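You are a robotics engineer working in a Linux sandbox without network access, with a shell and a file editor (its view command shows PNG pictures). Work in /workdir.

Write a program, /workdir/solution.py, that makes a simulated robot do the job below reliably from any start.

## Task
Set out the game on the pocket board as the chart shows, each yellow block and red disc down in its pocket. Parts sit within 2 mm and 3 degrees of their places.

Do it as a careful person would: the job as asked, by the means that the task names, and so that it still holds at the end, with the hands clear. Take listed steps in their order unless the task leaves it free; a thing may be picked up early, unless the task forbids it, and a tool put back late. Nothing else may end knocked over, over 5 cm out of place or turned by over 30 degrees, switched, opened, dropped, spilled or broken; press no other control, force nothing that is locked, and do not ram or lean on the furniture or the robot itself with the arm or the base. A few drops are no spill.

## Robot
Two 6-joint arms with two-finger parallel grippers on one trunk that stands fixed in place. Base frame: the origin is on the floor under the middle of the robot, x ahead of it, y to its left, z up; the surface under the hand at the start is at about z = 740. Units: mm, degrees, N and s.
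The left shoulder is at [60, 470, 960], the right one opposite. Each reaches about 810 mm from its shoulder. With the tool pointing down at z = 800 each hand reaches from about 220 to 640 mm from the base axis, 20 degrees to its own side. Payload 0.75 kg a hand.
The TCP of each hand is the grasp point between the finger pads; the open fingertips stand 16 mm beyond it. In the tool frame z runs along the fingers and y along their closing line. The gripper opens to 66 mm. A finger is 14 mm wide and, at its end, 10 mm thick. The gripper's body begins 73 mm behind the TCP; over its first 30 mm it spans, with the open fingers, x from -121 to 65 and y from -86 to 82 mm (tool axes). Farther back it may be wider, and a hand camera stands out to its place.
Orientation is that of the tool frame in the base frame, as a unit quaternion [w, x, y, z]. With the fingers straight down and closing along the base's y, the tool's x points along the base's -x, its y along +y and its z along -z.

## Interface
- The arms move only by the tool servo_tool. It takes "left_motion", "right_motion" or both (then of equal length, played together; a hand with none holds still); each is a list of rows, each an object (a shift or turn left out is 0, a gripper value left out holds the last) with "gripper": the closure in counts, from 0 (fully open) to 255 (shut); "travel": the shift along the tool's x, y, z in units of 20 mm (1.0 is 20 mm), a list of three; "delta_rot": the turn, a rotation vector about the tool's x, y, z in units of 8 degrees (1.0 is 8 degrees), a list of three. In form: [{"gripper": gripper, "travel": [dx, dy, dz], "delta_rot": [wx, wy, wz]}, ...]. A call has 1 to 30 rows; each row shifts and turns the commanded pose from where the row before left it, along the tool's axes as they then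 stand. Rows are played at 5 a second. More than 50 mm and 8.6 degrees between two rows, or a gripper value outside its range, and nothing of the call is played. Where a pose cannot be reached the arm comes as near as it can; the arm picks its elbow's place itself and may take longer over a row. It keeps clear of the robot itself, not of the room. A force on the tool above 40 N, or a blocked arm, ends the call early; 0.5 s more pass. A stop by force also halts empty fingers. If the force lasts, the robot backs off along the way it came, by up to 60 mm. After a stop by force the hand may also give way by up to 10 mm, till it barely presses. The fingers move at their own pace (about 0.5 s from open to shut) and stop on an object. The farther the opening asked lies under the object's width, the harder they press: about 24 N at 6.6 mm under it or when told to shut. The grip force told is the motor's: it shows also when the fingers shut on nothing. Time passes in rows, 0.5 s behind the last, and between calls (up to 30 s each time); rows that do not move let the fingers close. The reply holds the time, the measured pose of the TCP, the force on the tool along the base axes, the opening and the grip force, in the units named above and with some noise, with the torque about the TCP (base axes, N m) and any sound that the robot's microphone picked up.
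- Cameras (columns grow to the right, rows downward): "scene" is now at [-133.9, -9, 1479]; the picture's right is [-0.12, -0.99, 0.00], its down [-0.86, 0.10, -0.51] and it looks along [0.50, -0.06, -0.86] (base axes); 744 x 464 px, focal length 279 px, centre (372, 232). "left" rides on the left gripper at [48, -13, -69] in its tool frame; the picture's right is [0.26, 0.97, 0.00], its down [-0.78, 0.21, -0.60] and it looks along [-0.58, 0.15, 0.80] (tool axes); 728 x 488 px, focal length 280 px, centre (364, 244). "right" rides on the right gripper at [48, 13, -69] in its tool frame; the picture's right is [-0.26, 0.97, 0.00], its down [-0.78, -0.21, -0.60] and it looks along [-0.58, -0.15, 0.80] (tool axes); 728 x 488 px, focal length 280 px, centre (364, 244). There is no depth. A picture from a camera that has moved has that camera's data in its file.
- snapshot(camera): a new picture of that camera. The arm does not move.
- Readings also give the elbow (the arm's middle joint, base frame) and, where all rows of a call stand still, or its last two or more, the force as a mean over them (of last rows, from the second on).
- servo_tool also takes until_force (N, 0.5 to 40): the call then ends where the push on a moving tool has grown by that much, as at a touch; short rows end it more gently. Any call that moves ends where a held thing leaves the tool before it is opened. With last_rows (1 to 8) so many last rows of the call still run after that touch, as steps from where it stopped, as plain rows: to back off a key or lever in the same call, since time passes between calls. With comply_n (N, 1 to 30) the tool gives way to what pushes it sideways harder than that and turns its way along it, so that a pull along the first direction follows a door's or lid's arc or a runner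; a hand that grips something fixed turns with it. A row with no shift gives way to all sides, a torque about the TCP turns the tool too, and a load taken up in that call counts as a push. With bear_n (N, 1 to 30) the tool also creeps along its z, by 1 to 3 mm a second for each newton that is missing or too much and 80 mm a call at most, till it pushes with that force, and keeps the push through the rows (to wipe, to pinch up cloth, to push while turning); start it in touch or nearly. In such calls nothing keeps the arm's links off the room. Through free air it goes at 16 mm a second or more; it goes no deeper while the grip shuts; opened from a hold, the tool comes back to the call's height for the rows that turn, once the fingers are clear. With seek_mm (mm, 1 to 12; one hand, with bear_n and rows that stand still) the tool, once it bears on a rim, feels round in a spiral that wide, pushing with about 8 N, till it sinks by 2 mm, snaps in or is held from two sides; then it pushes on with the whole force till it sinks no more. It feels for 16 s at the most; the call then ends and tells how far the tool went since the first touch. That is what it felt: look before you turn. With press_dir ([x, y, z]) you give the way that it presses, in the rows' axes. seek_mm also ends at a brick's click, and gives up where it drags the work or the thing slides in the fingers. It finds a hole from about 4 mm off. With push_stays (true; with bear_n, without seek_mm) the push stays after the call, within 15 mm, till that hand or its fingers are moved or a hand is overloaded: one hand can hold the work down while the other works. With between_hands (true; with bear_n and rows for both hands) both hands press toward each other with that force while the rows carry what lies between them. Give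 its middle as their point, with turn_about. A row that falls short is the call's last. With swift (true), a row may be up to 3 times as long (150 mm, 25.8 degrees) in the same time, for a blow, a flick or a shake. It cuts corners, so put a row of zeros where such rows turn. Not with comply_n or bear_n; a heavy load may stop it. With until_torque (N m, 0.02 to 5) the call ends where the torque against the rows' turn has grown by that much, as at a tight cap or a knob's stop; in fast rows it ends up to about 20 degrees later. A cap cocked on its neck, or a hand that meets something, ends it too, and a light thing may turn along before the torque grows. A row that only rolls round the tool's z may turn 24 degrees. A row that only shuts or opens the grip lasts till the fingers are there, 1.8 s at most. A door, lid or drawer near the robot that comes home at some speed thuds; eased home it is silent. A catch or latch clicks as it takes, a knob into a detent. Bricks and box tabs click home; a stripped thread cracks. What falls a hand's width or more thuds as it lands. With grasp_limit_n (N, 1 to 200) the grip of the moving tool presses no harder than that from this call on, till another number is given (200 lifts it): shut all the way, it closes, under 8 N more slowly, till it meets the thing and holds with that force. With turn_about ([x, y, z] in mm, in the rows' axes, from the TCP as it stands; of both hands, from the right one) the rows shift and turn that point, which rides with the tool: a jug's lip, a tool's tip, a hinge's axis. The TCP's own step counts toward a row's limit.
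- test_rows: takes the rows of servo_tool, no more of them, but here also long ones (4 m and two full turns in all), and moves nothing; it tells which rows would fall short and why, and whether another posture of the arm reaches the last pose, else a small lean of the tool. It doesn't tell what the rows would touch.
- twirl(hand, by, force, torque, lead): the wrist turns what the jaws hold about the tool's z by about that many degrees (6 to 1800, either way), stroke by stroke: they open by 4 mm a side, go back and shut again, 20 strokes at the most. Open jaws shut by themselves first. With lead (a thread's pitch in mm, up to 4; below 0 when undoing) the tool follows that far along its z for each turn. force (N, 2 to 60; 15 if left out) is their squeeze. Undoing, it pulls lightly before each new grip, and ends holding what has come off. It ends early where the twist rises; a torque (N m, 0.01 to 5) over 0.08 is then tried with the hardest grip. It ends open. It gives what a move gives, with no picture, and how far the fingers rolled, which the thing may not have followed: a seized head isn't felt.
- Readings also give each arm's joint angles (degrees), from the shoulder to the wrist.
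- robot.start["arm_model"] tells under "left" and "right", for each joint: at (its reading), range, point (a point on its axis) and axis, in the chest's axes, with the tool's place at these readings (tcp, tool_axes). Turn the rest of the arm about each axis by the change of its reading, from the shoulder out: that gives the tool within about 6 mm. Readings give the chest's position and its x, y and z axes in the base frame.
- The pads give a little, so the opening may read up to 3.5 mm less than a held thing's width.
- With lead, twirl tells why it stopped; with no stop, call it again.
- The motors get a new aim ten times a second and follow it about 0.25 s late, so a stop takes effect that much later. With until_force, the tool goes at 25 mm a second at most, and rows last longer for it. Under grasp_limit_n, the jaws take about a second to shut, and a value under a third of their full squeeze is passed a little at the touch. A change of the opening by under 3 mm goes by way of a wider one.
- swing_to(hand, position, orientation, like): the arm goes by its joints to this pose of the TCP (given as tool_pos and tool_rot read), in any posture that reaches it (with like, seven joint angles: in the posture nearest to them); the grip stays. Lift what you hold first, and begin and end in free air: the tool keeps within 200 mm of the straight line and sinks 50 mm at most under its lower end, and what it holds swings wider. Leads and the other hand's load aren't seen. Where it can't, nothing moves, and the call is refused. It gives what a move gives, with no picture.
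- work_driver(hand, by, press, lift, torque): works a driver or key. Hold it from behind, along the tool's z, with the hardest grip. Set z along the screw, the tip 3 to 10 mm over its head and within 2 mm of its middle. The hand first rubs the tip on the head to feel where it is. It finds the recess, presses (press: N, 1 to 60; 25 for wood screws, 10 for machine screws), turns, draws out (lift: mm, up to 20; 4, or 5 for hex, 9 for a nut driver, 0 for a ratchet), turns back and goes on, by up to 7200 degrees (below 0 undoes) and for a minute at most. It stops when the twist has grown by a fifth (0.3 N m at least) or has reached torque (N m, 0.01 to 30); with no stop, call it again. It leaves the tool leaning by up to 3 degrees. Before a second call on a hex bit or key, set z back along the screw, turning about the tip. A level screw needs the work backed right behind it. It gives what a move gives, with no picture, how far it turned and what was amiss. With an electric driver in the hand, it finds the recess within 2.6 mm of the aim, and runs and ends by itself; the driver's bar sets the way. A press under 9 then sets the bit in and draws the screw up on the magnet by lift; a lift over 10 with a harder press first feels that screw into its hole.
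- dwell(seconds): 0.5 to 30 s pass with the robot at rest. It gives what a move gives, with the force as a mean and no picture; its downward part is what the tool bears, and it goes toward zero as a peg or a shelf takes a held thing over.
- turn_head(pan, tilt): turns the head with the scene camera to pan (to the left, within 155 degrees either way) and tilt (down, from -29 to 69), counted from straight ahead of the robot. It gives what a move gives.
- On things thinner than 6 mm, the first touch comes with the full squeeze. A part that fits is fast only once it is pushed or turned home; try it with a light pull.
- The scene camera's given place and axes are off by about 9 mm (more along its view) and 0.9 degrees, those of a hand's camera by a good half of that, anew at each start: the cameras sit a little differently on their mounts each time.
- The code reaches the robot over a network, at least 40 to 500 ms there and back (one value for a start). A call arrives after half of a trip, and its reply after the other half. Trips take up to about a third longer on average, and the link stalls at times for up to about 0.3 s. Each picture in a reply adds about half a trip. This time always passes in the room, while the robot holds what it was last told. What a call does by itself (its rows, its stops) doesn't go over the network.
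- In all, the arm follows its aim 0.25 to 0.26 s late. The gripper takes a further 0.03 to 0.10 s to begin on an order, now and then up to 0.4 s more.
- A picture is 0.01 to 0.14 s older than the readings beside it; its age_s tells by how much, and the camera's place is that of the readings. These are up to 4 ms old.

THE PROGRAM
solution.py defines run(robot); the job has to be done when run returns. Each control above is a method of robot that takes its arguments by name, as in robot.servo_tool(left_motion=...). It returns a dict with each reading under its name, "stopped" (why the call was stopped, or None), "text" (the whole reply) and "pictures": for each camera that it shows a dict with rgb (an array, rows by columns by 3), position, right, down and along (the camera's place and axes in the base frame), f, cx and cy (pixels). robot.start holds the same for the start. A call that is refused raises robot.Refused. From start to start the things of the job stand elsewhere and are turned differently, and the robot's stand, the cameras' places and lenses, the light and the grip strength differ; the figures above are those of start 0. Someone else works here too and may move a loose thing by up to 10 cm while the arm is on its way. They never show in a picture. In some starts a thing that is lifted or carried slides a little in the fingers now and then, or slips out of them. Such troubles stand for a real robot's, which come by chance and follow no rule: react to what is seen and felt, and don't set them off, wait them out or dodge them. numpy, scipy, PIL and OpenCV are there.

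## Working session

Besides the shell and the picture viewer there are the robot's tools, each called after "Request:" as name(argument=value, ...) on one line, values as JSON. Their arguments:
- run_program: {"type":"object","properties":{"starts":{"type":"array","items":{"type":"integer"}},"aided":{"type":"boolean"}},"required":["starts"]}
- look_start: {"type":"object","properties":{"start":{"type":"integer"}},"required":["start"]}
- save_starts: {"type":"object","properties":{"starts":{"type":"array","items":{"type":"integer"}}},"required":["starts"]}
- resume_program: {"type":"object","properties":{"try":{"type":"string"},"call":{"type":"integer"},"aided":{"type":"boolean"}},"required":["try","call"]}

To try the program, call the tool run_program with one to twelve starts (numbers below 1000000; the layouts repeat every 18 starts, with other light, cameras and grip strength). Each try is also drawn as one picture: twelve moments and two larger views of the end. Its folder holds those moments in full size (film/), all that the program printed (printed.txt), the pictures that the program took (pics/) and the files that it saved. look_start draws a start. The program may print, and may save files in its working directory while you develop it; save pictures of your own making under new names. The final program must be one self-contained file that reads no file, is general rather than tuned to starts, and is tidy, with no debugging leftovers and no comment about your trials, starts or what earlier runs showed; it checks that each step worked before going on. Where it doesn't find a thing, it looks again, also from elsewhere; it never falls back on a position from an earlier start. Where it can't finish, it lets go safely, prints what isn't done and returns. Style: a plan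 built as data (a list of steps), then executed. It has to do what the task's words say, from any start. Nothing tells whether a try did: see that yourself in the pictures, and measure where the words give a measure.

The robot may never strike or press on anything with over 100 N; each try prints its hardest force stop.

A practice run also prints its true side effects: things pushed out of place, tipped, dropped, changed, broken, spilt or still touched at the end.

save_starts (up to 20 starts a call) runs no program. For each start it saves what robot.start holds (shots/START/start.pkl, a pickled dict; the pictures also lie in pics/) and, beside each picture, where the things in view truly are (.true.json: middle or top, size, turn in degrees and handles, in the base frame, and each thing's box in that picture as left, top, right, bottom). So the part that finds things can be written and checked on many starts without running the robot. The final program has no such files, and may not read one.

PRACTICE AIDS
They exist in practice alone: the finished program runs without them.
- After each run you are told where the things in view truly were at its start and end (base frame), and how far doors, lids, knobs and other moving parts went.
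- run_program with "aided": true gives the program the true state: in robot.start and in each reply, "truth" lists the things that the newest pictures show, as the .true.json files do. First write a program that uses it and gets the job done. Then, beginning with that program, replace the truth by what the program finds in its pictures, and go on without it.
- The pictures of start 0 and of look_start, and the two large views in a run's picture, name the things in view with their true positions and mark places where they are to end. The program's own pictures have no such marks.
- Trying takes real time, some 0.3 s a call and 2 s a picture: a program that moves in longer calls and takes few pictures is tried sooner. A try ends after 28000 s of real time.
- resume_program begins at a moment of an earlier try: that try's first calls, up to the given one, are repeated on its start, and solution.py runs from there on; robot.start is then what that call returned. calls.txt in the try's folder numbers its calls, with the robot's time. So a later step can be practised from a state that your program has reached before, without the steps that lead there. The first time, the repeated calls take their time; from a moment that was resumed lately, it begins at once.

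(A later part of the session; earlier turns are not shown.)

```bash
cd /workdir; cat dev/v0.py; cat dev/t7.py; cat dev/t9.py; cat dev/t4.py
```

```text
import pickle,numpy as np,cv2
from scipy.spatial.transform import Rotation as Rot
from scipy.optimize import least_squares
from scipy.ndimage import map_coordinates
def T_(R=np.eye(3),t=(0,0,0)):
    T=np.eye(4);T[:3,:3]=R;T[:3,3]=t;return T
def exp6(v): return T_(Rot.from_rotvec(v[3:6]).as_matrix(),v[:3])
def ap(T,P): return P@T[:3,:3].T+T[:3,3]
inv=np.linalg.inv
def camT(p):
    R=np.stack([p['right'],p['down'],p['along']],1); u,_,v=np.linalg.svd(R); return T_(u@v,p['position'])
def proj(p,Pc): return Pc[...,:2]/Pc[...,2:]*p['f']+[p['cx'],p['cy']]
def grid_edges(pitch,step=3):
    P=[];D=[];N=[];K=[]
    s=np.arange(-pitch/2+4,pitch/2-3.9,step)
    for ax in (0,1):
        for l in range(4):
            for c in range(3):
                dark_low=((l-1+c)%2==0)
                if l==0: sign=-1 if (c%2==0) else 1
                elif l==3: sign=1 if c%2==0 else -1
                else: sign=1 if dark_low else -1
                for t in s:
                    p=np.zeros(3);p[ax]=(l-1.5)*pitch;p[1-ax]=(c-1)*pitch+t
                    d=np.zeros(3);d[1-ax]=1;n=np.zeros(3);n[ax]=sign
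                    P.append(p);D.append(d);N.append(n);K.append(0 if l in(1,2) else (1 if c%2==0 else 2))
    return map(np.array,(P,D,N,K))
def search(img,uv,n,r):
    s=np.arange(-r-1,r+1.01,.5)
    q=uv[:,None]+n[:,None]*s[None,:,None]
    v=map_coordinates(img,[q[...,1],q[...,0]],order=1,cval=np.nan)
    g=v[:,2:]-v[:,:-2]; s=s[1:-1]
    ok=np.isfinite(g).all(1); g=np.nan_to_num(g)
    k=np.clip(g.argmax(1),1,len(s)-2); i=np.arange(len(g))
    a,b,c=g[i,k-1],g[i,k],g[i,k+1]
    d=np.clip(.5*(a-c)/np.minimum(a-2*b+c,-1e-6),-1,1)
    return s[k]+d*.5,np.where(ok,b,0)
def normals(p,T,P,D,N):
    uv=proj(p,ap(T,P)); t=proj(p,ap(T,P+.1*D))-uv; t/=np.linalg.norm(t,axis=1)[:,None]
    n=np.stack([-t[:,1],t[:,0]],1); n*=np.sign(((proj(p,ap(T,P+.1*N))-uv)*n).sum(1))[:,None]
    return uv,n
def fit_board(p,T,pitch=62,radii=(14,8,4,2,2)):
    P,D,N,K=grid_edges(pitch)
    img=cv2.GaussianBlur(p['rgb'].astype('f4').mean(2),(0,0),.8)
    for r in radii:
        uv,n=normals(p,T,P,D,N); o,g=search(img,uv,n,r)
        m=(g>np.where(K==0,25,15))&(K<2)
        q=uv+n*o[:,None]
        fn=lambda x:((proj(p,ap(T@exp6(x),P[m]))-q[m])*n[m]).sum(1)+x[6]
        s=least_squares(fn,np.zeros(7),loss='cauchy',f_scale=max(.3,r/6),x_scale=[1,1,1,.01,.01,.01,1])
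        T=T@exp6(s.x)
    return T,s,(P[m],q[m],n[m],K[m])
def coarse_board(p,T,yaws=range(-8,9,2),span=50):
    g=np.arange(-92-span,93+span,2.); best=(-1,)
    gray=cv2.GaussianBlur(p['rgb'].astype('f4').mean(2),(0,0),1)
    H,W=gray.shape; yy,xx=np.mgrid[:H,:W]
    free=((yy<190)|((abs(xx-364)<70)&(yy<400))).astype('f4')
    t=np.arange(-92,93,2.); U,V=np.meshgrid(t,t,indexing='ij'); t=np.where((np.round(U/62)+np.round(V/62))%2==0,-1,1).astype('f4')
    X,Y=np.meshgrid(g,g,indexing='ij')
    for a in yaws:
        M=T@T_(Rot.from_euler('z',a,degrees=True).as_matrix())
        Pc=ap(M,np.stack([X,Y,0*X],-1)); uv=proj(p,Pc).astype('f4'); uv[Pc[...,2]<5]=-9
        o=cv2.remap(gray,uv[...,0],uv[...,1],cv2.INTER_LINEAR); m=(cv2.remap(free,uv[...,0],uv[...,1],cv2.INTER_LINEAR)>.99).astype('f4')
        o=o*m; one=np.ones_like(t); cc=lambda a,b:cv2.matchTemplate(a,b,cv2.TM_CCORR)
        n=cc(m,one)+1; so=cc(o,one); st=cc(m,t)
        r=(cc(o,t)-so*st/n)/np.sqrt(np.maximum(cc(o*o,one)-so*so/n,1)*np.maximum(n-st*st/n,1))*(n>1200)
        k=np.unravel_index(r.argmax(),r.shape)
        if r.max()>best[0]: best=(r.max(),M@T_(t=[2*k[0]-span,2*k[1]-span,0]))
    return best
from v0 import *
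from kin0 import *
np.set_printoptions(suppress=True,precision=2,linewidth=200)
S,obs=pickle.load(open('cal6.pkl','rb'))
ch={s:Chain(S,s) for s in('left','right')}
obs=[o for k,o in enumerate(obs) if o['tag']=='cal' or k%6==0]
for o in obs:
    c=ch[o['side']]; o['q']=c.measured(o['r'],o['side']); T,J,A,P=c.fk(o['q'],True); o['X']=inv(T)@o['C']
    pts=[(P[1]+P[2])/2,(P[2]+P[4])/2,P[4]*.5+T[:3,3]*.5]; ms=[.8,.9,1.0]; first=[1,2,5]
    o['g']=np.array([sum(m*9.81*np.dot(np.cross(p-P[j],[0,0,-1]),A[j])/1000 for p,m,f in zip(pts,ms,first) if j<=f) for j in range(6)])
for s in ch:
    X=[o['X'] for o in obs if o['side']==s]; print(s,np.mean(X,0).round(4).tolist(),np.std([x[:3,3] for x in X],0))
def fn(x,mode,raw=False):
    B=T_(Rot.from_euler('z',x[3],degrees=True).as_matrix(),x[:3]+[431,0,750]); out=[]
    for o in obs:
        y=x[5:35] if o['side']=='left' else x[35:65]
        q=o['q']+np.radians(y[:6]+mode[0]*y[12:18]*o['g']+mode[1]*y[18:24]*(o['q']-ch[o['side']].at))
        Cm=exp6(mode[2]*y[24:30]*[1,1,1,.01745,.01745,.01745])
        sh=T_(t=[60,470 if o['side']=='left' else -470,960])
        C=sh@Cm@inv(sh)@ch[o['side']].fk(q)@o['X']@exp6(y[6:12]*[1,1,1,.01745,.01745,.01745])
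        T=o['T'].copy(); T[:3,3]*=1+x[4]/100
        E=inv(B)@C@T
        out.append(np.r_[E[:3,3],np.degrees(Rot.from_matrix(E[:3,:3]).as_rotvec())*4])
    if raw: return np.array(out)
    pr=np.r_[[1e-3]*4,.3,np.tile(np.r_[[1/3]*6,[1/4]*3,[2]*3,[1]*6,[1]*6,[1/3]*3,[1]*3],2)]
    return np.r_[np.ravel(out)/.3,x*pr]
for mode in ((0,0,0),(1,0,0),(0,1,0),(0,0,1),(1,1,1)):
    s=least_squares(fn,np.zeros(65),args=(mode,)); r=fn(s.x,mode,True)
    print(mode,'rms',r.std(0)/[1,1,1,4,4,4],'board',s.x[:5])
    for y in (s.x[5:35],s.x[35:]): print('   q',y[:6],'cam',y[6:12],'g',y[12:18],'sc',y[18:24],'base',y[24:])
from v0 import *
from kin0 import *
from probe_lib import quat_R
np.set_printoptions(suppress=True,precision=2,linewidth=200)
def mount(side):
    s=1 if side=='right' else -1
    return None
sets=[]
def add(L,side,tag,name):
    D=[(L[i-1],d['pictures'][side]) for i,d in enumerate(L) if d['tag']==tag and side in d['pictures']]
    Xs=np.array([inv(T_(quat_R(r[side+'_tool_rot']),r[side+'_tool_pos']))@camT(p) for r,p in D])
    X=T_(Rot.from_matrix(Xs[:,:3,:3]).mean().as_matrix(),Xs[:,:3,3].mean(0))
    sets.append(dict(name=name,side=side,X=X,pics=[(r[side+'_gripper_width'],p) for r,p in D if r[side+'_gripper_width']>10]))
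L=pickle.load(open('/workdir/runs/003_start0/log.pkl','rb')); add(L,'right','grip','0R')
for s in (6,5,10):
    L=pickle.load(open(f'/workdir/runs/006_start{s}/log.pkl','rb'))
    for side in('left','right'): add(L,side,'fing',f'{s}{side}')
L=pickle.load(open('/workdir/runs/005_start6/log.pkl','rb'))
for k,side in ((1,'left'),(2,'right')):
    add(L,side,'cal','x'); e=sets.pop(); sets[k]['pics']+=e['pics'][:6]; print(side,e['X'].round(4).tolist())
del L
def lines(g,w):
    a,k,t0,m,a2,k2,yi,mi=g; P=[];D=[];K=[]
    for s in (-1,1):
        for h in np.arange(1.5,26,1.):
            P.append([a+k*h,s*(w/2+t0+m*h),16-h]);D.append([k,s*m,-1]);K.append(0)
        for x in np.linspace(-2.2,2.2,8): P.append([x,s*(w/2+yi),16]);D.append([1,0,0]);K.append(1)
        for h in np.arange(1.5,40,1.5):
            P.append([-a2-k2*h,s*(w/2+yi+mi*h),16-h]);D.append([-k2,s*mi,-1]);K.append(2)
    return np.array(P),np.array(D),np.array(K)
def nrm(p,T,P,D):
    uv=proj(p,ap(T,P)); t=proj(p,ap(T,P+.1*D))-uv; t/=np.linalg.norm(t,axis=1)[:,None]; return uv,np.stack([-t[:,1],t[:,0]],1)
g=np.array([3.5,.39,1,.3,3.5,.39,0,0])
for S in sets:
    S['im']=[cv2.GaussianBlur(np.log(p['rgb'].astype('f4').mean(2)+20),(0,0),1.) for w,p in S['pics']]
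    G=np.stack(np.meshgrid(*[np.arange(-14,14.1,1.)]*3,indexing='ij'),-1).reshape(-1,3); sc=np.zeros(len(G))
    for (w,p),im in zip(S['pics'],S['im']):
        im=cv2.GaussianBlur(im,(0,0),1.5); gx,gy=cv2.Sobel(im,5,1,0)/8,cv2.Sobel(im,5,0,1)/8
        P,D,K=lines(g,w); Ti=inv(S['X']); _,n=nrm(p,Ti,P,D)
        uv=np.round(proj(p,ap(Ti,P[None]-G[:,None]))).astype(int); u=uv[...,0].clip(0,727); v=uv[...,1].clip(0,487)
        sc+=np.minimum(abs(gx[v,u]*n[:,0]+gy[v,u]*n[:,1]),.05).sum(1)
    S['x']=np.r_[G[sc.argmax()],0,0,0]; print(S['name'],S['x'])
def Xof(S,x):
    X=S['X'].copy(); X[:3,3]+=x[:3]; X[:3,:3]=Rot.from_rotvec(np.radians(x[3:])).as_matrix()@X[:3,:3]; return X
for r in (8,6,4,3,2,2):
    M=[]
    for S in sets:
        for (w,p),im in zip(S['pics'],S['im']):
            P,D,K=lines(g,w); uv,n=nrm(p,inv(Xof(S,S['x'])),P,D)
            o1,g1=search(im,uv,n,r); o2,g2=search(-im,uv,n,r); o=np.where(g1>g2,o1,o2); ok=np.maximum(g1,g2)>.06
            M.append((S,w,p,uv+n*o[:,None],n,ok,K))
    def fn(x):
        out=[]; xs={id(S):x[8+6*i:14+6*i] for i,S in enumerate(sets)}
        for S,w,p,q,n,ok,K in M:
            P,D,K=lines(x[:8],w); out.append((((proj(p,ap(inv(Xof(S,xs[id(S)])),P))-q)*n).sum(1))[ok])
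        return np.r_[np.concatenate(out),np.concatenate([v[3:]/.3*2 for v in xs.values()]),(x[0]-x[4])*5]
    s=least_squares(fn,np.r_[g,np.concatenate([S['x'] for S in sets])],loss='cauchy',f_scale=max(.5,r/5),max_nfev=12)
    g=s.x[:8]
    for i,S in enumerate(sets): S['x']=s.x[8+6*i:14+6*i]
    print(r,g.round(3).tolist(),np.median(abs(s.fun)))
for S in sets: print(S['name'],S['x'],'in cam axes',S['X'][:3,:3].T@S['x'][:3])
ims=[]
for S,w,p,q,n,ok,K in [M[i] for i in (0,2,8,12,18,23,25,29,30,32,35,37)]:
    o=cv2.resize((255*(p['rgb'][130:330,214:514]/255.)**.6).astype('u1'),None,fx=1.2,fy=1.2)
    for u in proj(p,ap(inv(Xof(S,S['x'])),lines(g,w)[0])): cv2.circle(o,tuple(((u-[214,130]+.5)*1.2).astype(int).tolist()),1,(255,0,0),-1)
    ims.append(o)
cv2.imwrite('/tmp/o.png',np.vstack([np.hstack(ims[i:i+4]) for i in (0,4,8)])[...,::-1])
from v0 import *
import json
np.set_printoptions(suppress=True,precision=1,linewidth=200)
def ortho(p,T,z,x0,x1,y0,y1,s):
    X,Y=np.meshgrid(np.arange(x0,x1,1/s),np.arange(y0,y1,1/s),indexing='ij')
    uv=proj(p,ap(T,np.stack([X,Y,np.full_like(X,z)],-1))).astype('f4')
    return cv2.remap(p['rgb'],uv[...,0],uv[...,1],cv2.INTER_LINEAR)
out={}
for s in range(18):
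    S=pickle.load(open(f'/workdir/shots/{s}/start.pkl','rb')); p=S['pictures']['scene']; Ci=inv(camT(p))
    o=ortho(p,Ci,750,150,800,-450,450,.5).astype('f4').mean(2)
    best=(-1,)
    for a in range(-20,21,2):
        g=np.arange(-92,93,2.); X,Y=np.meshgrid(g,g,indexing='ij'); c,sn=np.cos(np.radians(a)),np.sin(np.radians(a))
        U,V=c*X+sn*Y,-sn*X+c*Y
        t=np.where((np.round(U/62)+np.round(V/62))%2==0,-1,1)*((abs(U)<93)&(abs(V)<93))
        r=cv2.matchTemplate(o,t.astype('f4'),cv2.TM_CCOEFF_NORMED); k=np.unravel_index(r.argmax(),r.shape)
        if r.max()>best[0]: best=(r.max(),a,150+2*k[0]+92,-450+2*k[1]+92)
    th={}
    for c in ['scene','left','right']:
        for t in json.load(open(f'/workdir/shots/{s}/pics/000_{c}.true.json'))['things']: th[(t['name'],tuple(t['centre']))]=t
    rgb=ortho(p,Ci,752,150,800,-450,450,.5).astype('f4'); m=((rgb[...,0]-rgb[...,1])>45)&(rgb[...,1]-rgb[...,2]<30)
    n,lab,st,cen=cv2.connectedComponentsWithStats(m.astype('u1'))
    cs=np.array([[150+2*c[1],-450+2*c[0]] for c,a in zip(cen[1:],st[1:,4]) if 400<a<750])
    offs=[]
    for t in th.values():
        if t['name']=='thick disc':
            d=np.array(t['centre'][:2])-cs; k=np.linalg.norm(d,axis=1).argmin()
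            if np.linalg.norm(d[k])<45: offs.append(d[k])
    off=np.mean(offs,0)
    b=np.array(best[2:])+off
    ch=[t['centre'][:2] for t in th.values() if t['name']=='game chart']
    pl=[t['centre'][:2] for t in th.values() if t['name']=='yellow plug']
    print(s,round(best[0],2),'yaw',best[1],'board',b,'off',off,np.std(offs,0),'chart',ch,'plug',sorted(pl)[:1])
    out[s]=dict(board=b,yaw=best[1],things=[t for t in th.values() if t['name'] in('thick disc','glued block','game chart')])
    D=lambda q:np.array([np.hypot(q[0]-60,q[1]-470),np.hypot(q[0]-60,q[1]+470)])
    print('   cells',[tuple(D(b+62*np.array([i,j])).astype(int).tolist()) for i in (1,0,-1) for j in (1,0,-1)])
    print('   blocks',sorted(tuple(D(t['centre']).astype(int).tolist()) for t in th.values() if t['name']=='glued block'),'discs',sorted(tuple(D(t['centre']).astype(int).tolist()) for t in th.values() if t['name']=='thick disc'))
pickle.dump(out,open('layouts.pkl','wb'))
S=pickle.load(open(f'/workdir/shots/8/start.pkl','rb')); p=S['pictures']['scene']
for u,v in((200,284),(500,282)):
    d=camT(p)[:3,:3]@[(u-372)/p['f'],(v-232)/p['f'],1]; print(p['position']+d*(833-p['position'][2])/d[2])
```

```bash
cd /workdir; cat dev/mont.py dev/zoom.py dev/plot.py; python3 -c "
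import pickle,numpy as np
np.set_printoptions(suppress=True,precision=0,linewidth=200)
L=pickle.load(open('dev/layouts.pkl','rb'))
for s,l in L.items():
    print(s,l['board'].round(),l['yaw'],'B',[(int(t['centre'][0]),int(t['centre'][1]),int(t.get('turn',0))) for t in l['things'] if t['name']=='glued block'],'D',[(int(t['centre'][0]),int(t['centre'][1])) for t in l['things'] if t['name']=='thick disc'])
print(L[0]['things'][:3])
S=pickle.load(open('shots/0/start.pkl','rb')); print(S['arm_model']); print(S.keys())
"
```

```text
import sys
from PIL import Image, ImageDraw
def mont(files,out,cols=2,scale=1.0):
    ims=[Image.open(f).convert('RGB') for f in files]
    w=max(i.width for i in ims); h=max(i.height for i in ims)
    w=int(w*scale);h=int(h*scale)
    M=Image.new('RGB',(w*cols,h*((len(ims)+cols-1)//cols)))
    for k,(f,i) in enumerate(zip(files,ims)):
        i=i.resize((int(i.width*scale),int(i.height*scale)),Image.LANCZOS)
        ImageDraw.Draw(i).text((3,3),f.split('/')[-1],fill=(0,255,0))
        M.paste(i,(w*(k%cols),h*(k//cols)))
    M.save(out)
if __name__=='__main__':
    mont(sys.argv[4:],sys.argv[1],int(sys.argv[2]),float(sys.argv[3]))
import sys
from PIL import Image
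f,x0,y0,x1,y1,s,out=sys.argv[1],*map(int,sys.argv[2:7]),sys.argv[7]
Image.open(f).convert('RGB').crop((x0,y0,x1,y1)).resize(((x1-x0)*s,(y1-y0)*s),Image.BICUBIC).save(out)
import numpy as np,cv2
def panel(series,w=700,h=260,title=''):
    im=np.full((h,w,3),255,'u1'); ys=np.concatenate([np.asarray(s,float) for s in series]); lo,hi=np.nanmin(ys),np.nanmax(ys)+1e-9
    cols=[(200,0,0),(0,0,220),(0,150,0),(200,120,0),(150,0,150),(0,150,150)]
    for s,c in zip(series,cols):
        p=np.stack([40+np.arange(len(s))*(w-50)/max(len(s)-1,1),h-10-(np.asarray(s)-lo)/(hi-lo)*(h-30)],1).astype('i4')
        cv2.polylines(im,[p],False,c,1,cv2.LINE_AA)
        for q in p: cv2.circle(im,tuple(q.tolist()),2,c,-1)
    cv2.putText(im,f'{hi:.2f}  {title}',(2,14),0,.45,(0,0,0)); cv2.putText(im,f'{lo:.2f}',(2,h-4),0,.45,(0,0,0)); cv2.rectangle(im,(0,0),(w-1,h-1),(180,180,180))
    return im
def grid(ps,cols,out):
    while len(ps)%cols: ps.append(np.zeros_like(ps[0]))
    cv2.imwrite(out,np.vstack([np.hstack(ps[i:i+cols]) for i in range(0,len(ps),cols)])[...,::-1])
0 [ 329. -101.] 0 B [(458, -331, 0), (381, 162, 0), (487, -113, 0), (309, -227, 0), (396, 43, 0)] D [(388, -244), (230, -310), (477, 95), (301, 117)]
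1 [ 331. -103.] 0 B [(483, -41, 0), (480, -167, 0), (523, -331, 0), (456, 43, 0), (392, 87, 0)] D [(307, -271), (409, -279), (393, 205), (279, 175)]
2 [ 332. -102.] 0 B [(490, -256, 0), (497, -189, 0), (372, 212, 0), (470, 52, 0), (464, -101, 0)] D [(408, -234), (585, -284), (389, 32), (467, -16)]
3 [ 331. -152.] 0 B [(355, -398, 0), (366, -301, 0), (542, -371, 0), (287, 53, 0), (402, 7, 0)] D [(446, -328), (270, -320), (539, 71), (296, 140)]
4 [ 430. -102.] 0 B [(582, -83, 0), (474, -334, 0), (473, 201, 0), (686, 76, 0), (578, 25, 0)] D [(602, -339), (424, -229), (522, -247), (346, 121)]
5 [382. -52.] 0 B [(283, -198, 0), (525, -5, 0), (433, 135, 0), (517, 76, 0), (326, 238, 0)] D [(510, -249), (268, -269), (583, 180), (331, 124)]
6 [434.   1.] 2 B [(327, -206, 0), (586, -98, 0), (555, 320, 0), (499, 158, 0), (610, 208, 0)] D [(458, -189), (558, -10), (452, 260), (379, 143)]
7 [381. -52.] 0 B [(413, -250, 0), (535, -88, 0), (524, 16, 0), (376, 197, 0), (427, 134, 0)] D [(626, -257), (298, -251), (523, 154), (337, 129)]
8 [380. -51.] 0 B [(528, -147, 0), (518, -29, 0), (469, -205, 0), (532, 57, 0), (465, 214, 0)] D [(424, -274), (263, -231), (601, 89), (399, 125)]
9 [ 331. -100.] 0 B [(482, -179, 0), (540, -275, 0), (473, 117, 0), (424, -298, 0), (465, -93, 0)] D [(361, -254), (263, -367), (444, 46), (264, 74)]
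10 [380. -50.] 0 B [(518, 109, 0), (520, -241, 0), (458, 186, 0), (604, 154, 0), (381, 137, 0)] D [(442, -246), (277, -234), (509, -51), (280, 129)]
11 [ 432. -101.] 0 B [(298, -256, 0), (594, -169, 0), (583, -94, 0), (575, 73, 0), (328, 152, 0)] D [(437, -276), (652, -255), (524, 169), (483, 49)]
12 [431. -51.] 0 B [(500, -274, 0), (586, -250, 0), (525, 226, 0), (323, 113, 0), (395, 101, 0)] D [(515, -207), (425, -231), (499, 87), (398, 212)]
13 [431.  -0.] 0 B [(612, 129, 0), (369, -239, 0), (427, -172, 0), (491, -148, 0), (536, 256, 0)] D [(618, -192), (354, -166), (590, -15), (440, 194)]
14 [ 429. -151.] 2 B [(591, -143, 0), (416, -404, 0), (598, -321, 0), (502, 26, 0), (316, 117, 0)] D [(499, -332), (346, -311), (357, 6), (568, 2)]
15 [383.  50.] 0 B [(469, -188, 0), (492, -93, 0), (529, 38, 0), (534, -174, 0), (306, 308, 0)] D [(326, -166), (367, -81), (455, 247), (575, 240)]
16 [ 431. -100.] 0 B [(454, -338, 0), (585, -38, 0), (521, -330, 0), (571, 55, 0), (413, 133, 0)] D [(520, -257), (373, -284), (551, 197), (324, 131)]
17 [381. -52.] 0 B [(632, -229, 0), (406, -210, 0), (452, 92, 0), (545, 120, 0), (484, 255, 0)] D [(516, -222), (276, -211), (332, 127), (360, 225)]
[{'name': 'glued block', 'centre': [458.0, -331.0, 759.0], 'size': [32.0, 32.0, 38.0], 'yaw': -166.0, 'tilt': 0, 'foot_top_z': [740.0, 778.0], 'box': [293, 173, 326, 211]}, {'name': 'thick disc', 'centre': [388.0, -244.0, 746.0], 'size': [49.0, 49.0, 12.0], 'yaw': 50.0, 'tilt': 0, 'foot_top_z': [740.0, 752.0], 'box': [337, 100, 378, 145]}, {'name': 'glued block', 'centre': [381.0, 162.0, 759.0], 'size': [32.0, 32.0, 38.0], 'yaw': 64.0, 'tilt': 0, 'foot_top_z': [740.0, 778.0]}]
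{'left': {'at': [55.58, 34.61, 0.0, 45.73, 0.02, 100.73, 55.34], 'range': [[-175.0, 175.0], [-104.0, 70.0], [0.0, 0.0], [2.0, 178.0], [-175.0, 175.0], [-105.0, 126.0], [-175.0, 175.0]], 'point': [[60.0, 470.0, -48.0], [60.0, 470.0, 0.0], [60.0, 470.0, 0.0], [184.0, 289.0, 213.1], [295.4, 126.4, 246.7], [351.2, 45.0, 263.5], [350.0, 46.6, 158.7]], 'axis': [[0.0, 0.0, -1.0], [0.825, 0.5652, 0.0], [0.0, 0.0, 0.0], [0.825, 0.5652, 0.0], [-0.5572, 0.8132, -0.1679], [0.825, 0.5652, -0.0003], [0.0108, -0.0152, 0.9998]], 'slides': [False, False, False, False, False, False, False], 'tcp': [349.1, 48.1, 63.8], 'tool_axes': [[-0.9999, 0.0034, 0.01], [0.0036, 0.9999, 0.0152], [-0.01, 0.0152, -0.9998]]}, 'right': {'at': [40.77, 7.88, 0.0, 85.02, 0.09, 87.93, 40.37], 'range': [[-175.0, 175.0], [-104.0, 70.0], [0.0, 0.0], [2.0, 178.0], [-175.0, 175.0], [-105.0, 126.0], [-175.0, 175.0]], 'point': [[60.0, -470.0, -48.0], [60.0, -470.0, 0.0], [60.0, -470.0, 0.0], [135.8, -404.6, 289.0], [287.1, -274.2, 278.9], [362.7, -209.0, 273.8], [361.4, -209.8, 169.1]], 'axis': [[0.0, 0.0, 1.0], [-0.6531, 0.7573, 0.0], [0.0, 0.0, 0.0], [-0.6531, 0.7573, 0.0], [0.7563, 0.6522, -0.0506], [-0.653, 0.7574, 0.0016], [-0.012, -0.0082, -0.9999]], 'slides': [False, False, False, False, False, False, False], 'tcp': [360.4, -210.6, 74.1], 'tool_axes': [[-0.9999, -0.0061, 0.0113], [-0.0062, 0.9999, -0.0082], [-0.0112, -0.0082, -0.9999]]}}
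dict_keys(['stopped', 'text', 'time_s', 'left_tool_pos', 'left_tool_rot', 'left_force', 'left_ft_torque', 'left_gripper_width', 'left_finger_force', 'left_joint angles', 'left_elbow', 'right_tool_pos', 'right_tool_rot', 'right_force', 'right_ft_torque', 'right_gripper_width', 'right_finger_force', 'right_joint angles', 'right_elbow', 'chest position', 'chest axes', 'head pan, tilt', 'pictures', 'arm_model'])
```

View /workdir/start0/pics/000_scene.png

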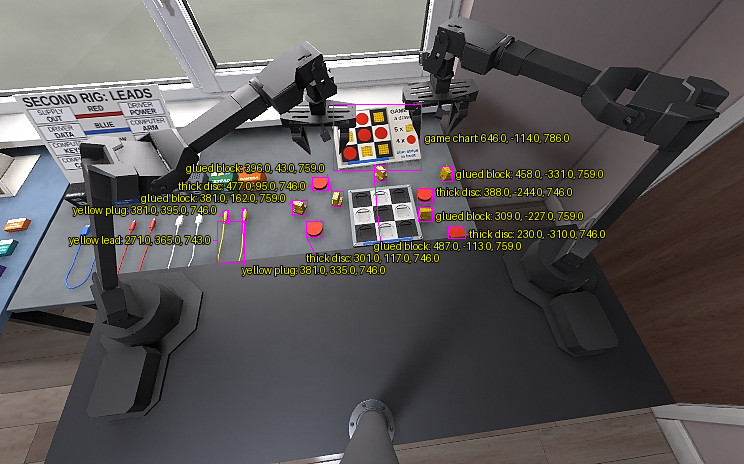

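View /workdir/start0/pics/000_right.png

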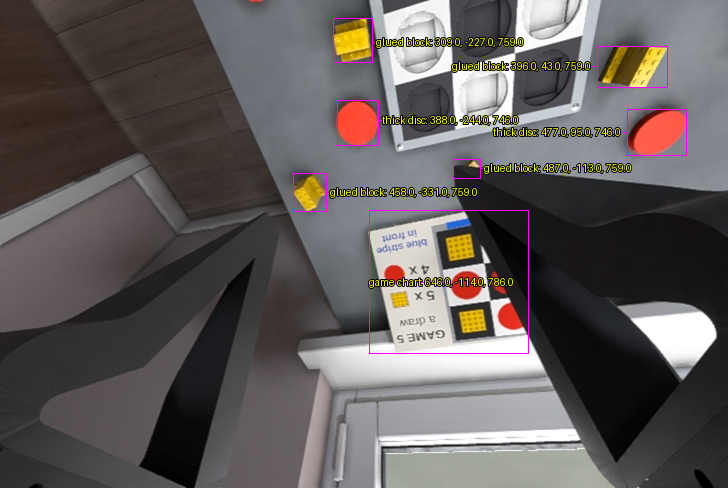

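```bash
cd /workdir; ls runs/003_start0/pics | grep png | head -40; python3 dev/mont.py /tmp/o.png 2 1 $(ls runs/003_start0/pics/*right.png | sed -n '2,7p')
```

```text
000_left.png
000_right.png
000_scene.png
006_scene.png
008_right.png
010_right.png
012_right.png
015_right.png
058_right.png
060_right.png
062_right.png
065_right.png
067_right.png
069_right.png
073_right.png
075_right.png
078_right.png
080_right.png
084_right.png
```

View /tmp/o.png

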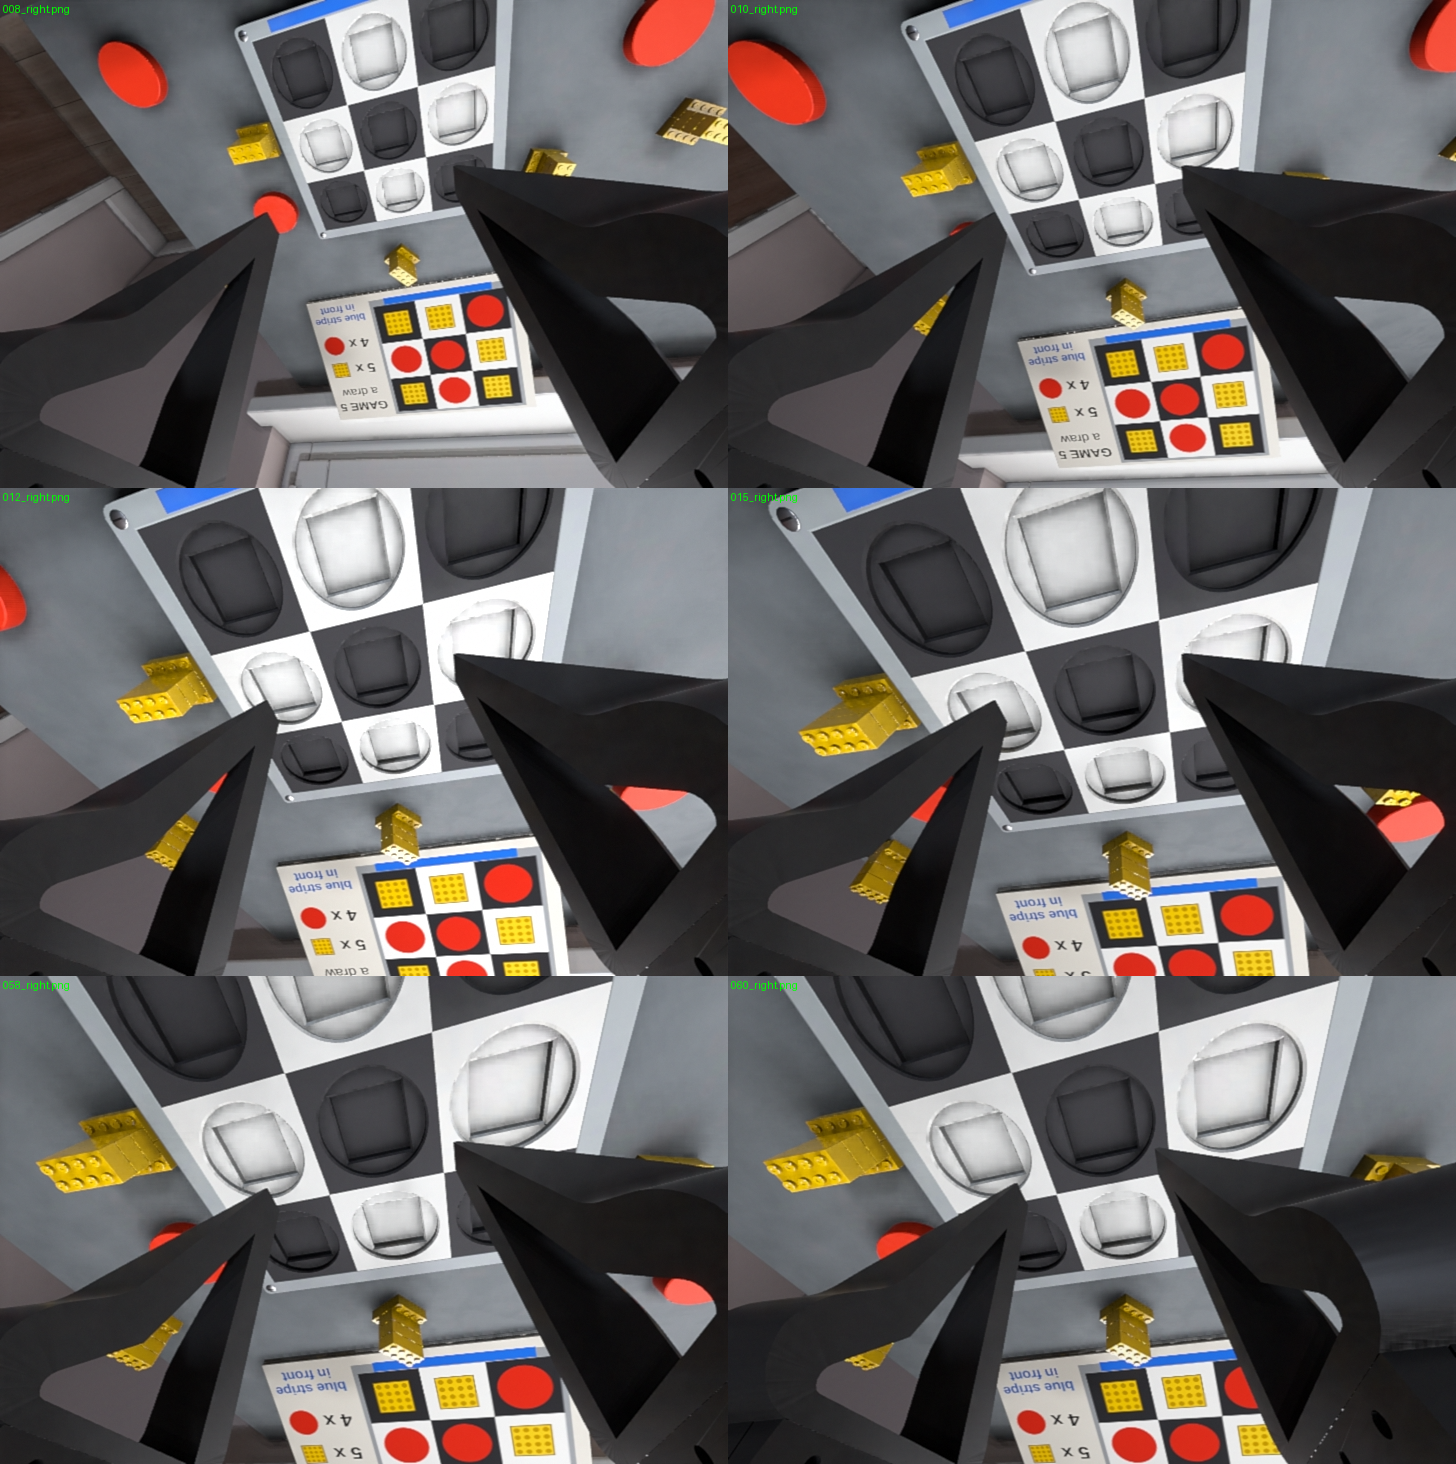

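```bash
mkdir -p /workdir/parts; cd /workdir/parts; cat > a_geometry.py <<'EOF'
"""Sets out the game on the pocket board as the chart shows.

Everything is reckoned in the board's frame: the origin lies on the table under the board's middle, x points
away from the robot, z up. Lengths are in mm, angles in radians unless a name or a call says degrees.
"""
from dataclasses import dataclass, field
from itertools import product

import cv2
import numpy as np
from numpy.linalg import inv, norm
from scipy.ndimage import map_coordinates
from scipy.optimize import least_squares, linear_sum_assignment
from scipy.spatial.transform import Rotation

TABLE_HEIGHT = 740.0
PITCH = 62.0
BOARD_HALF = 104.0
BOARD_TOP = 10.0
CELLS = list(product((-1, 0, 1), repeat=2))
FULL_OPENING = 66.0


class Trouble(Exception):
    """A step did not work out; the table has to be looked over again."""


# ---------------------------------------------------------------- poses

def turn(axis, angle):
    """Poses that turn about axis 0, 1 or 2; angle may be an array."""
    angle = np.asarray(angle, float)
    out = np.tile(np.eye(4), angle.shape + (1, 1))
    i, j = (axis + 1) % 3, (axis + 2) % 3
    out[..., i, i] = out[..., j, j] = np.cos(angle)
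    out[..., j, i] = np.sin(angle)
    out[..., i, j] = -np.sin(angle)
    return out


def shift(x=0.0, y=0.0, z=0.0):
    out = np.eye(4)
    out[:3, 3] = x, y, z
    return out


def to_pose(six):
    """Pose from a shift and a rotation vector."""
    out = shift(*six[:3])
    out[:3, :3] = cv2.Rodrigues(np.asarray(six[3:6], float))[0]
    return out


def to_six(pose):
    return np.concatenate([pose[..., :3, 3], Rotation.from_matrix(pose[..., :3, :3]).as_rotvec()], -1)


def apply(pose, points):
    return points @ np.swapaxes(pose[..., :3, :3], -1, -2) + (pose[..., None, :3, 3] if pose.ndim > 2 else pose[:3, 3])


def spread(mm, degrees):
    """Six standard deviations for a pose."""
    return np.concatenate([np.broadcast_to(mm, 3), np.radians(np.broadcast_to(degrees, 3))])


def yaw_of(pose):
    return np.arctan2(pose[1, 0] - pose[0, 1], pose[0, 0] + pose[1, 1])


def tilt_of(pose):
    return np.arccos(np.clip(pose[2, 2], -1, 1))


def wrapped(angle, period):
    return (angle + period / 2) % period - period / 2


def camera_pose(picture):
    """The camera's pose in the base frame, as the robot gives it."""
    out = shift(*picture["position"])
    out[:3, :3] = Rotation.from_matrix(np.stack([picture[k] for k in ("right", "down", "along")], 1)).as_matrix()
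    return out

EOF
cat > b_arm.py <<'EOF'

# ---------------------------------------------------------------- arms

class Chain:
    """Kinematics of an arm: waist, shoulder, elbow, forearm roll, wrist pitch, wrist roll."""

    JOINTS = [0, 1, 3, 4, 5, 6]

    def __init__(self, start, side):
        model = start["arm_model"][side]
        shoulder, elbow, wrist = np.array(model["point"])[[1, 3, 5]]
        self.side = side
        self.shoulder = shoulder + np.round(start["chest position"])
        self.upper, self.fore, self.hand = norm(elbow - shoulder), norm(wrist - elbow), norm(model["tcp"] - wrist)
        self.kink = np.arccos((elbow - shoulder)[2] / self.upper) - np.radians(model["at"][1])
        mirror = np.sign(model["axis"][0][2])
        self.signs = np.array([mirror, 1, 1, mirror, 1, mirror])
        self.low, self.high = np.radians(model["range"])[self.JOINTS].T
        self.low[2] = self.kink + np.radians(14)
        self.low[3], self.high[3], self.low[4] = np.radians([-80, 80, 15])

    def forward(self, q):
        q = np.moveaxis(q, -1, 0)
        return (shift(*self.shoulder) @ turn(2, q[0]) @ turn(1, q[1] + self.kink) @ shift(z=self.upper)
                @ turn(1, q[2] - self.kink) @ shift(z=self.fore)
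                @ turn(2, q[3]) @ turn(1, q[4]) @ turn(2, q[5]) @ shift(z=self.hand))

    def inverse(self, pose):
        x, y, z = np.moveaxis(pose[..., :3, 3] - self.hand * pose[..., :3, 2] - self.shoulder, -1, 0)
        a, b = self.upper, self.fore
        waist = np.arctan2(y, x)
        bend = np.arccos(np.clip((x * x + y * y + z * z - a * a - b * b) / (2 * a * b), -1, 1))
        upper = np.arctan2(np.hypot(x, y), z) - np.arctan2(b * np.sin(bend), a + b * np.cos(bend))
        m = turn(1, -upper - bend) @ turn(2, -waist) @ pose
        return np.stack([waist, upper - self.kink, bend + self.kink, np.arctan2(m[..., 1, 2], m[..., 0, 2]),
                         np.arccos(np.clip(m[..., 2, 2], -1, 1)), np.arctan2(m[..., 2, 1], -m[..., 2, 0])], -1)

    def margin(self, q):
        """Degrees that are left to the nearest joint limit."""
        return np.degrees(np.minimum(q - self.low, self.high - q).min(-1))

    def radius(self, q):
        return self.upper * np.sin(q[1] + self.kink) + self.fore * np.sin(q[1] + q[2])

    def measured(self, reply):
        """Joint angles that agree best with both the joint readings and the tool's pose reading."""
        q = np.radians(reply[self.side + "_joint angles"])[self.JOINTS] * self.signs
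        read = shift(*reply[self.side + "_tool_pos"])
        read[:3, :3] = Rotation.from_quat(np.roll(reply[self.side + "_tool_rot"], -1)).as_matrix()
        errors = to_six(inv(read) @ self.forward(q + 1e-4 * np.eye(7, 6))) / spread(0.08, 0.045)
        slopes = np.vstack([(errors[:6] - errors[6]).T / 1e-4, np.eye(6) / np.radians(0.04)])
        return q - np.linalg.lstsq(slopes, np.r_[errors[6], np.zeros(6)], rcond=None)[0]


class Arm:
    """One arm with its hand camera, driven in the board's frame.

    The joints stick until the command leads them by some tenths of a degree. That lead is added to every
    command and relearnt from every free move.
    """

    LEAD = np.radians([[-0.2, -1.43, -0.19, -0.2, -0.63, -0.35], [0.2, 0.23, 0.78, 0.2, -0.1, 0.35]])
    LEAD_BY_REACH = np.radians([[-0.3, -2.33, 2.3, 0, -0.66, 0], [0.3, -1.56, 1.5, 0, -1.4, 0]])

    def __init__(self, robot, side):
        self.robot, self.side = robot, side
        self.chain = Chain(robot.start, side)
        self.read(robot.start)
        self.aim = self.q.copy()
        self.learnt = np.zeros((2, 6))
        self.closure = 0
        self.base = shift(z=-TABLE_HEIGHT)
        self.offsets = np.zeros(6)
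        self.mount = inv(self.chain.forward(self.q)) @ camera_pose(robot.start["pictures"][side])
        self.local = np.eye(4)

    def read(self, reply):
        self.q = self.chain.measured(reply)
        self.opening = reply[self.side + "_gripper_width"]
        return reply

    def tool(self, q=None):
        return self.local @ self.base @ self.chain.forward((self.q if q is None else q) + self.offsets)

    def joints(self, pose):
        return self.chain.inverse(inv(self.local @ self.base) @ pose) - self.offsets

    def margin(self, pose):
        return self.chain.margin(self.joints(pose))

    def lead(self, q, rising):
        table = self.LEAD + self.LEAD_BY_REACH * (self.chain.radius(q) / 500 - 1) + self.learnt
        return np.where(rising, table[1], table[0])

    def play(self, aims):
        """Sends the command through these joint angles."""
        rows = []
        for aim in aims:
            step = to_six(inv(self.chain.forward(self.aim)) @ self.chain.forward(aim))
            count = int(max(norm(step[:3]) / 40, np.degrees(norm(step[3:])) / 7.5)) + 1
            poses = self.chain.forward(np.linspace(self.aim, aim, count + 1))
            for step in to_six(inv(poses[:-1]) @ poses[1:]):
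                rows.append({"gripper": self.closure, "travel": (step[:3] / 20).tolist(),
                             "delta_rot": (np.degrees(step[3:]) / 8).tolist()})
            self.aim = aim
        for first in range(0, len(rows), 30):
            reply = self.read(self.robot.servo_tool(**{self.side + "_motion": rows[first:first + 30]}))
            if reply["stopped"]:
                self.aim = self.q.copy()
                raise Trouble(f"the {self.side} arm was stopped: {reply['stopped']}")

    def follow(self, path, free=True):
        """Takes the joints through these angles. A joint that is to stay where it is keeps its command."""
        aims, last, lead = [], self.q, self.aim - self.q
        way = np.zeros(6)
        for q in path:
            moving = abs(q - last) > np.radians(0.02)
            way = np.where(moving, np.sign(q - last), way)
            lead = np.where(way != 0, self.lead(q, way > 0), lead)
            last = np.where(moving, q, last)
            aims.append(last + lead)
        before = self.q
        self.play(aims + aims[-1:])
        if free:
            moved = (way != 0) & (abs(self.q - before) > np.radians(0.04))
            miss = np.where(moved, self.aim - self.q - self.lead(self.q, way > 0), 0)
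            self.learnt[(way > 0).astype(int), np.arange(6)] += 0.7 * miss

    def move(self, goal, step=25.0, free=True):
        """Moves the tool along a straight line."""
        start, end = self.tool(), self.joints(goal)
        if self.chain.margin(end) < 0:
            raise Trouble(f"the {self.side} arm cannot reach a pose")
        count = int(max(norm(goal[:3, 3] - start[:3, 3]) / step, np.degrees(abs(end - self.q).max()) / 5.5) * 1.25) + 2
        share = np.linspace(0, 1, count + 1)[1:, None]
        share = 0.5 * share + 0.25 * (1 - np.cos(np.pi * share))
        plain = self.q + share * (end - self.q)
        poses = self.tool(plain)
        poses[:, :3, 3] = start[:3, 3] + share * (goal[:3, 3] - start[:3, 3])
        path = self.joints(poses)
        usable = (self.chain.margin(path) > 0) & (abs(path - plain).max(1) < 1)
        self.follow(np.where(usable[:, None], path, plain), free)

    def settle(self, goal, tolerance=1.0, tries=5):
        """Corrects the tool's pose until the fingertips are near enough."""
        for _ in range(tries):
            error = to_six(inv(goal) @ self.tool())
            if norm(error[:3]) < tolerance and np.degrees(norm(error[3:])) < 0.8 * tolerance:
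                return
            self.follow([self.joints(goal)])

    def set_opening(self, width):
        self.closure = int(round(255 * np.clip(1 - width / FULL_OPENING, 0, 1)))
        self.play([self.aim] * 4)

EOF
cd /workdir; cat > dev/u1.py <<'EOF'
import pickle
exec(open('/workdir/parts/a_geometry.py').read()+open('/workdir/parts/b_arm.py').read())
np.set_printoptions(suppress=True,precision=3,linewidth=200)
S=pickle.load(open('/workdir/shots/6/start.pkl','rb'))
L=pickle.load(open('/workdir/runs/005_start6/log.pkl','rb'))
for side in('left','right'):
    c=Chain(S,side); print(c.upper,c.fore,c.hand,np.degrees(c.kink),c.shoulder)
    E=[];D=[]
    for r in L:
        q=np.radians(r[side+'_joint angles'])[c.JOINTS]*c.signs
        read = shift(*r[side + "_tool_pos"]); read[:3, :3] = Rotation.from_quat(np.roll(r[side + "_tool_rot"], -1)).as_matrix()
        E.append(to_six(inv(read)@c.forward(q))/spread(1,1)); m=c.measured(r); D.append(np.degrees(m-q))
        assert abs(c.inverse(c.forward(q))-q).max()<1e-6
    print(np.mean(E,0),np.std(E,0),np.mean(D,0),np.std(D,0))
for s in range(18):
    S=pickle.load(open(f'/workdir/shots/{s}/start.pkl','rb'))
    print(s,[(round(c.upper,1),round(c.fore,1),round(c.hand,1),round(np.degrees(c.kink),2),c.shoulder.tolist()) for c in (Chain(S,'left'),Chain(S,'right'))],S['chest position'],S['head pan, tilt'])
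EOF
python3 dev/u1.py | sed 's/np.float64//g'
```

```text
305.8603112533563 300.03716436468335 199.82692511270847 11.214271646658322 [ 60. 470. 960.]Traceback (most recent call last):
  File "/workdir/dev/u1.py", line 10, in <module>
    q=np.radians(r[side+'_joint angles'])[c.JOINTS]*c.signs
                 ~^^^^^^^^^^^^^^^^^^^^^^
KeyError: 'left_joint angles'
```

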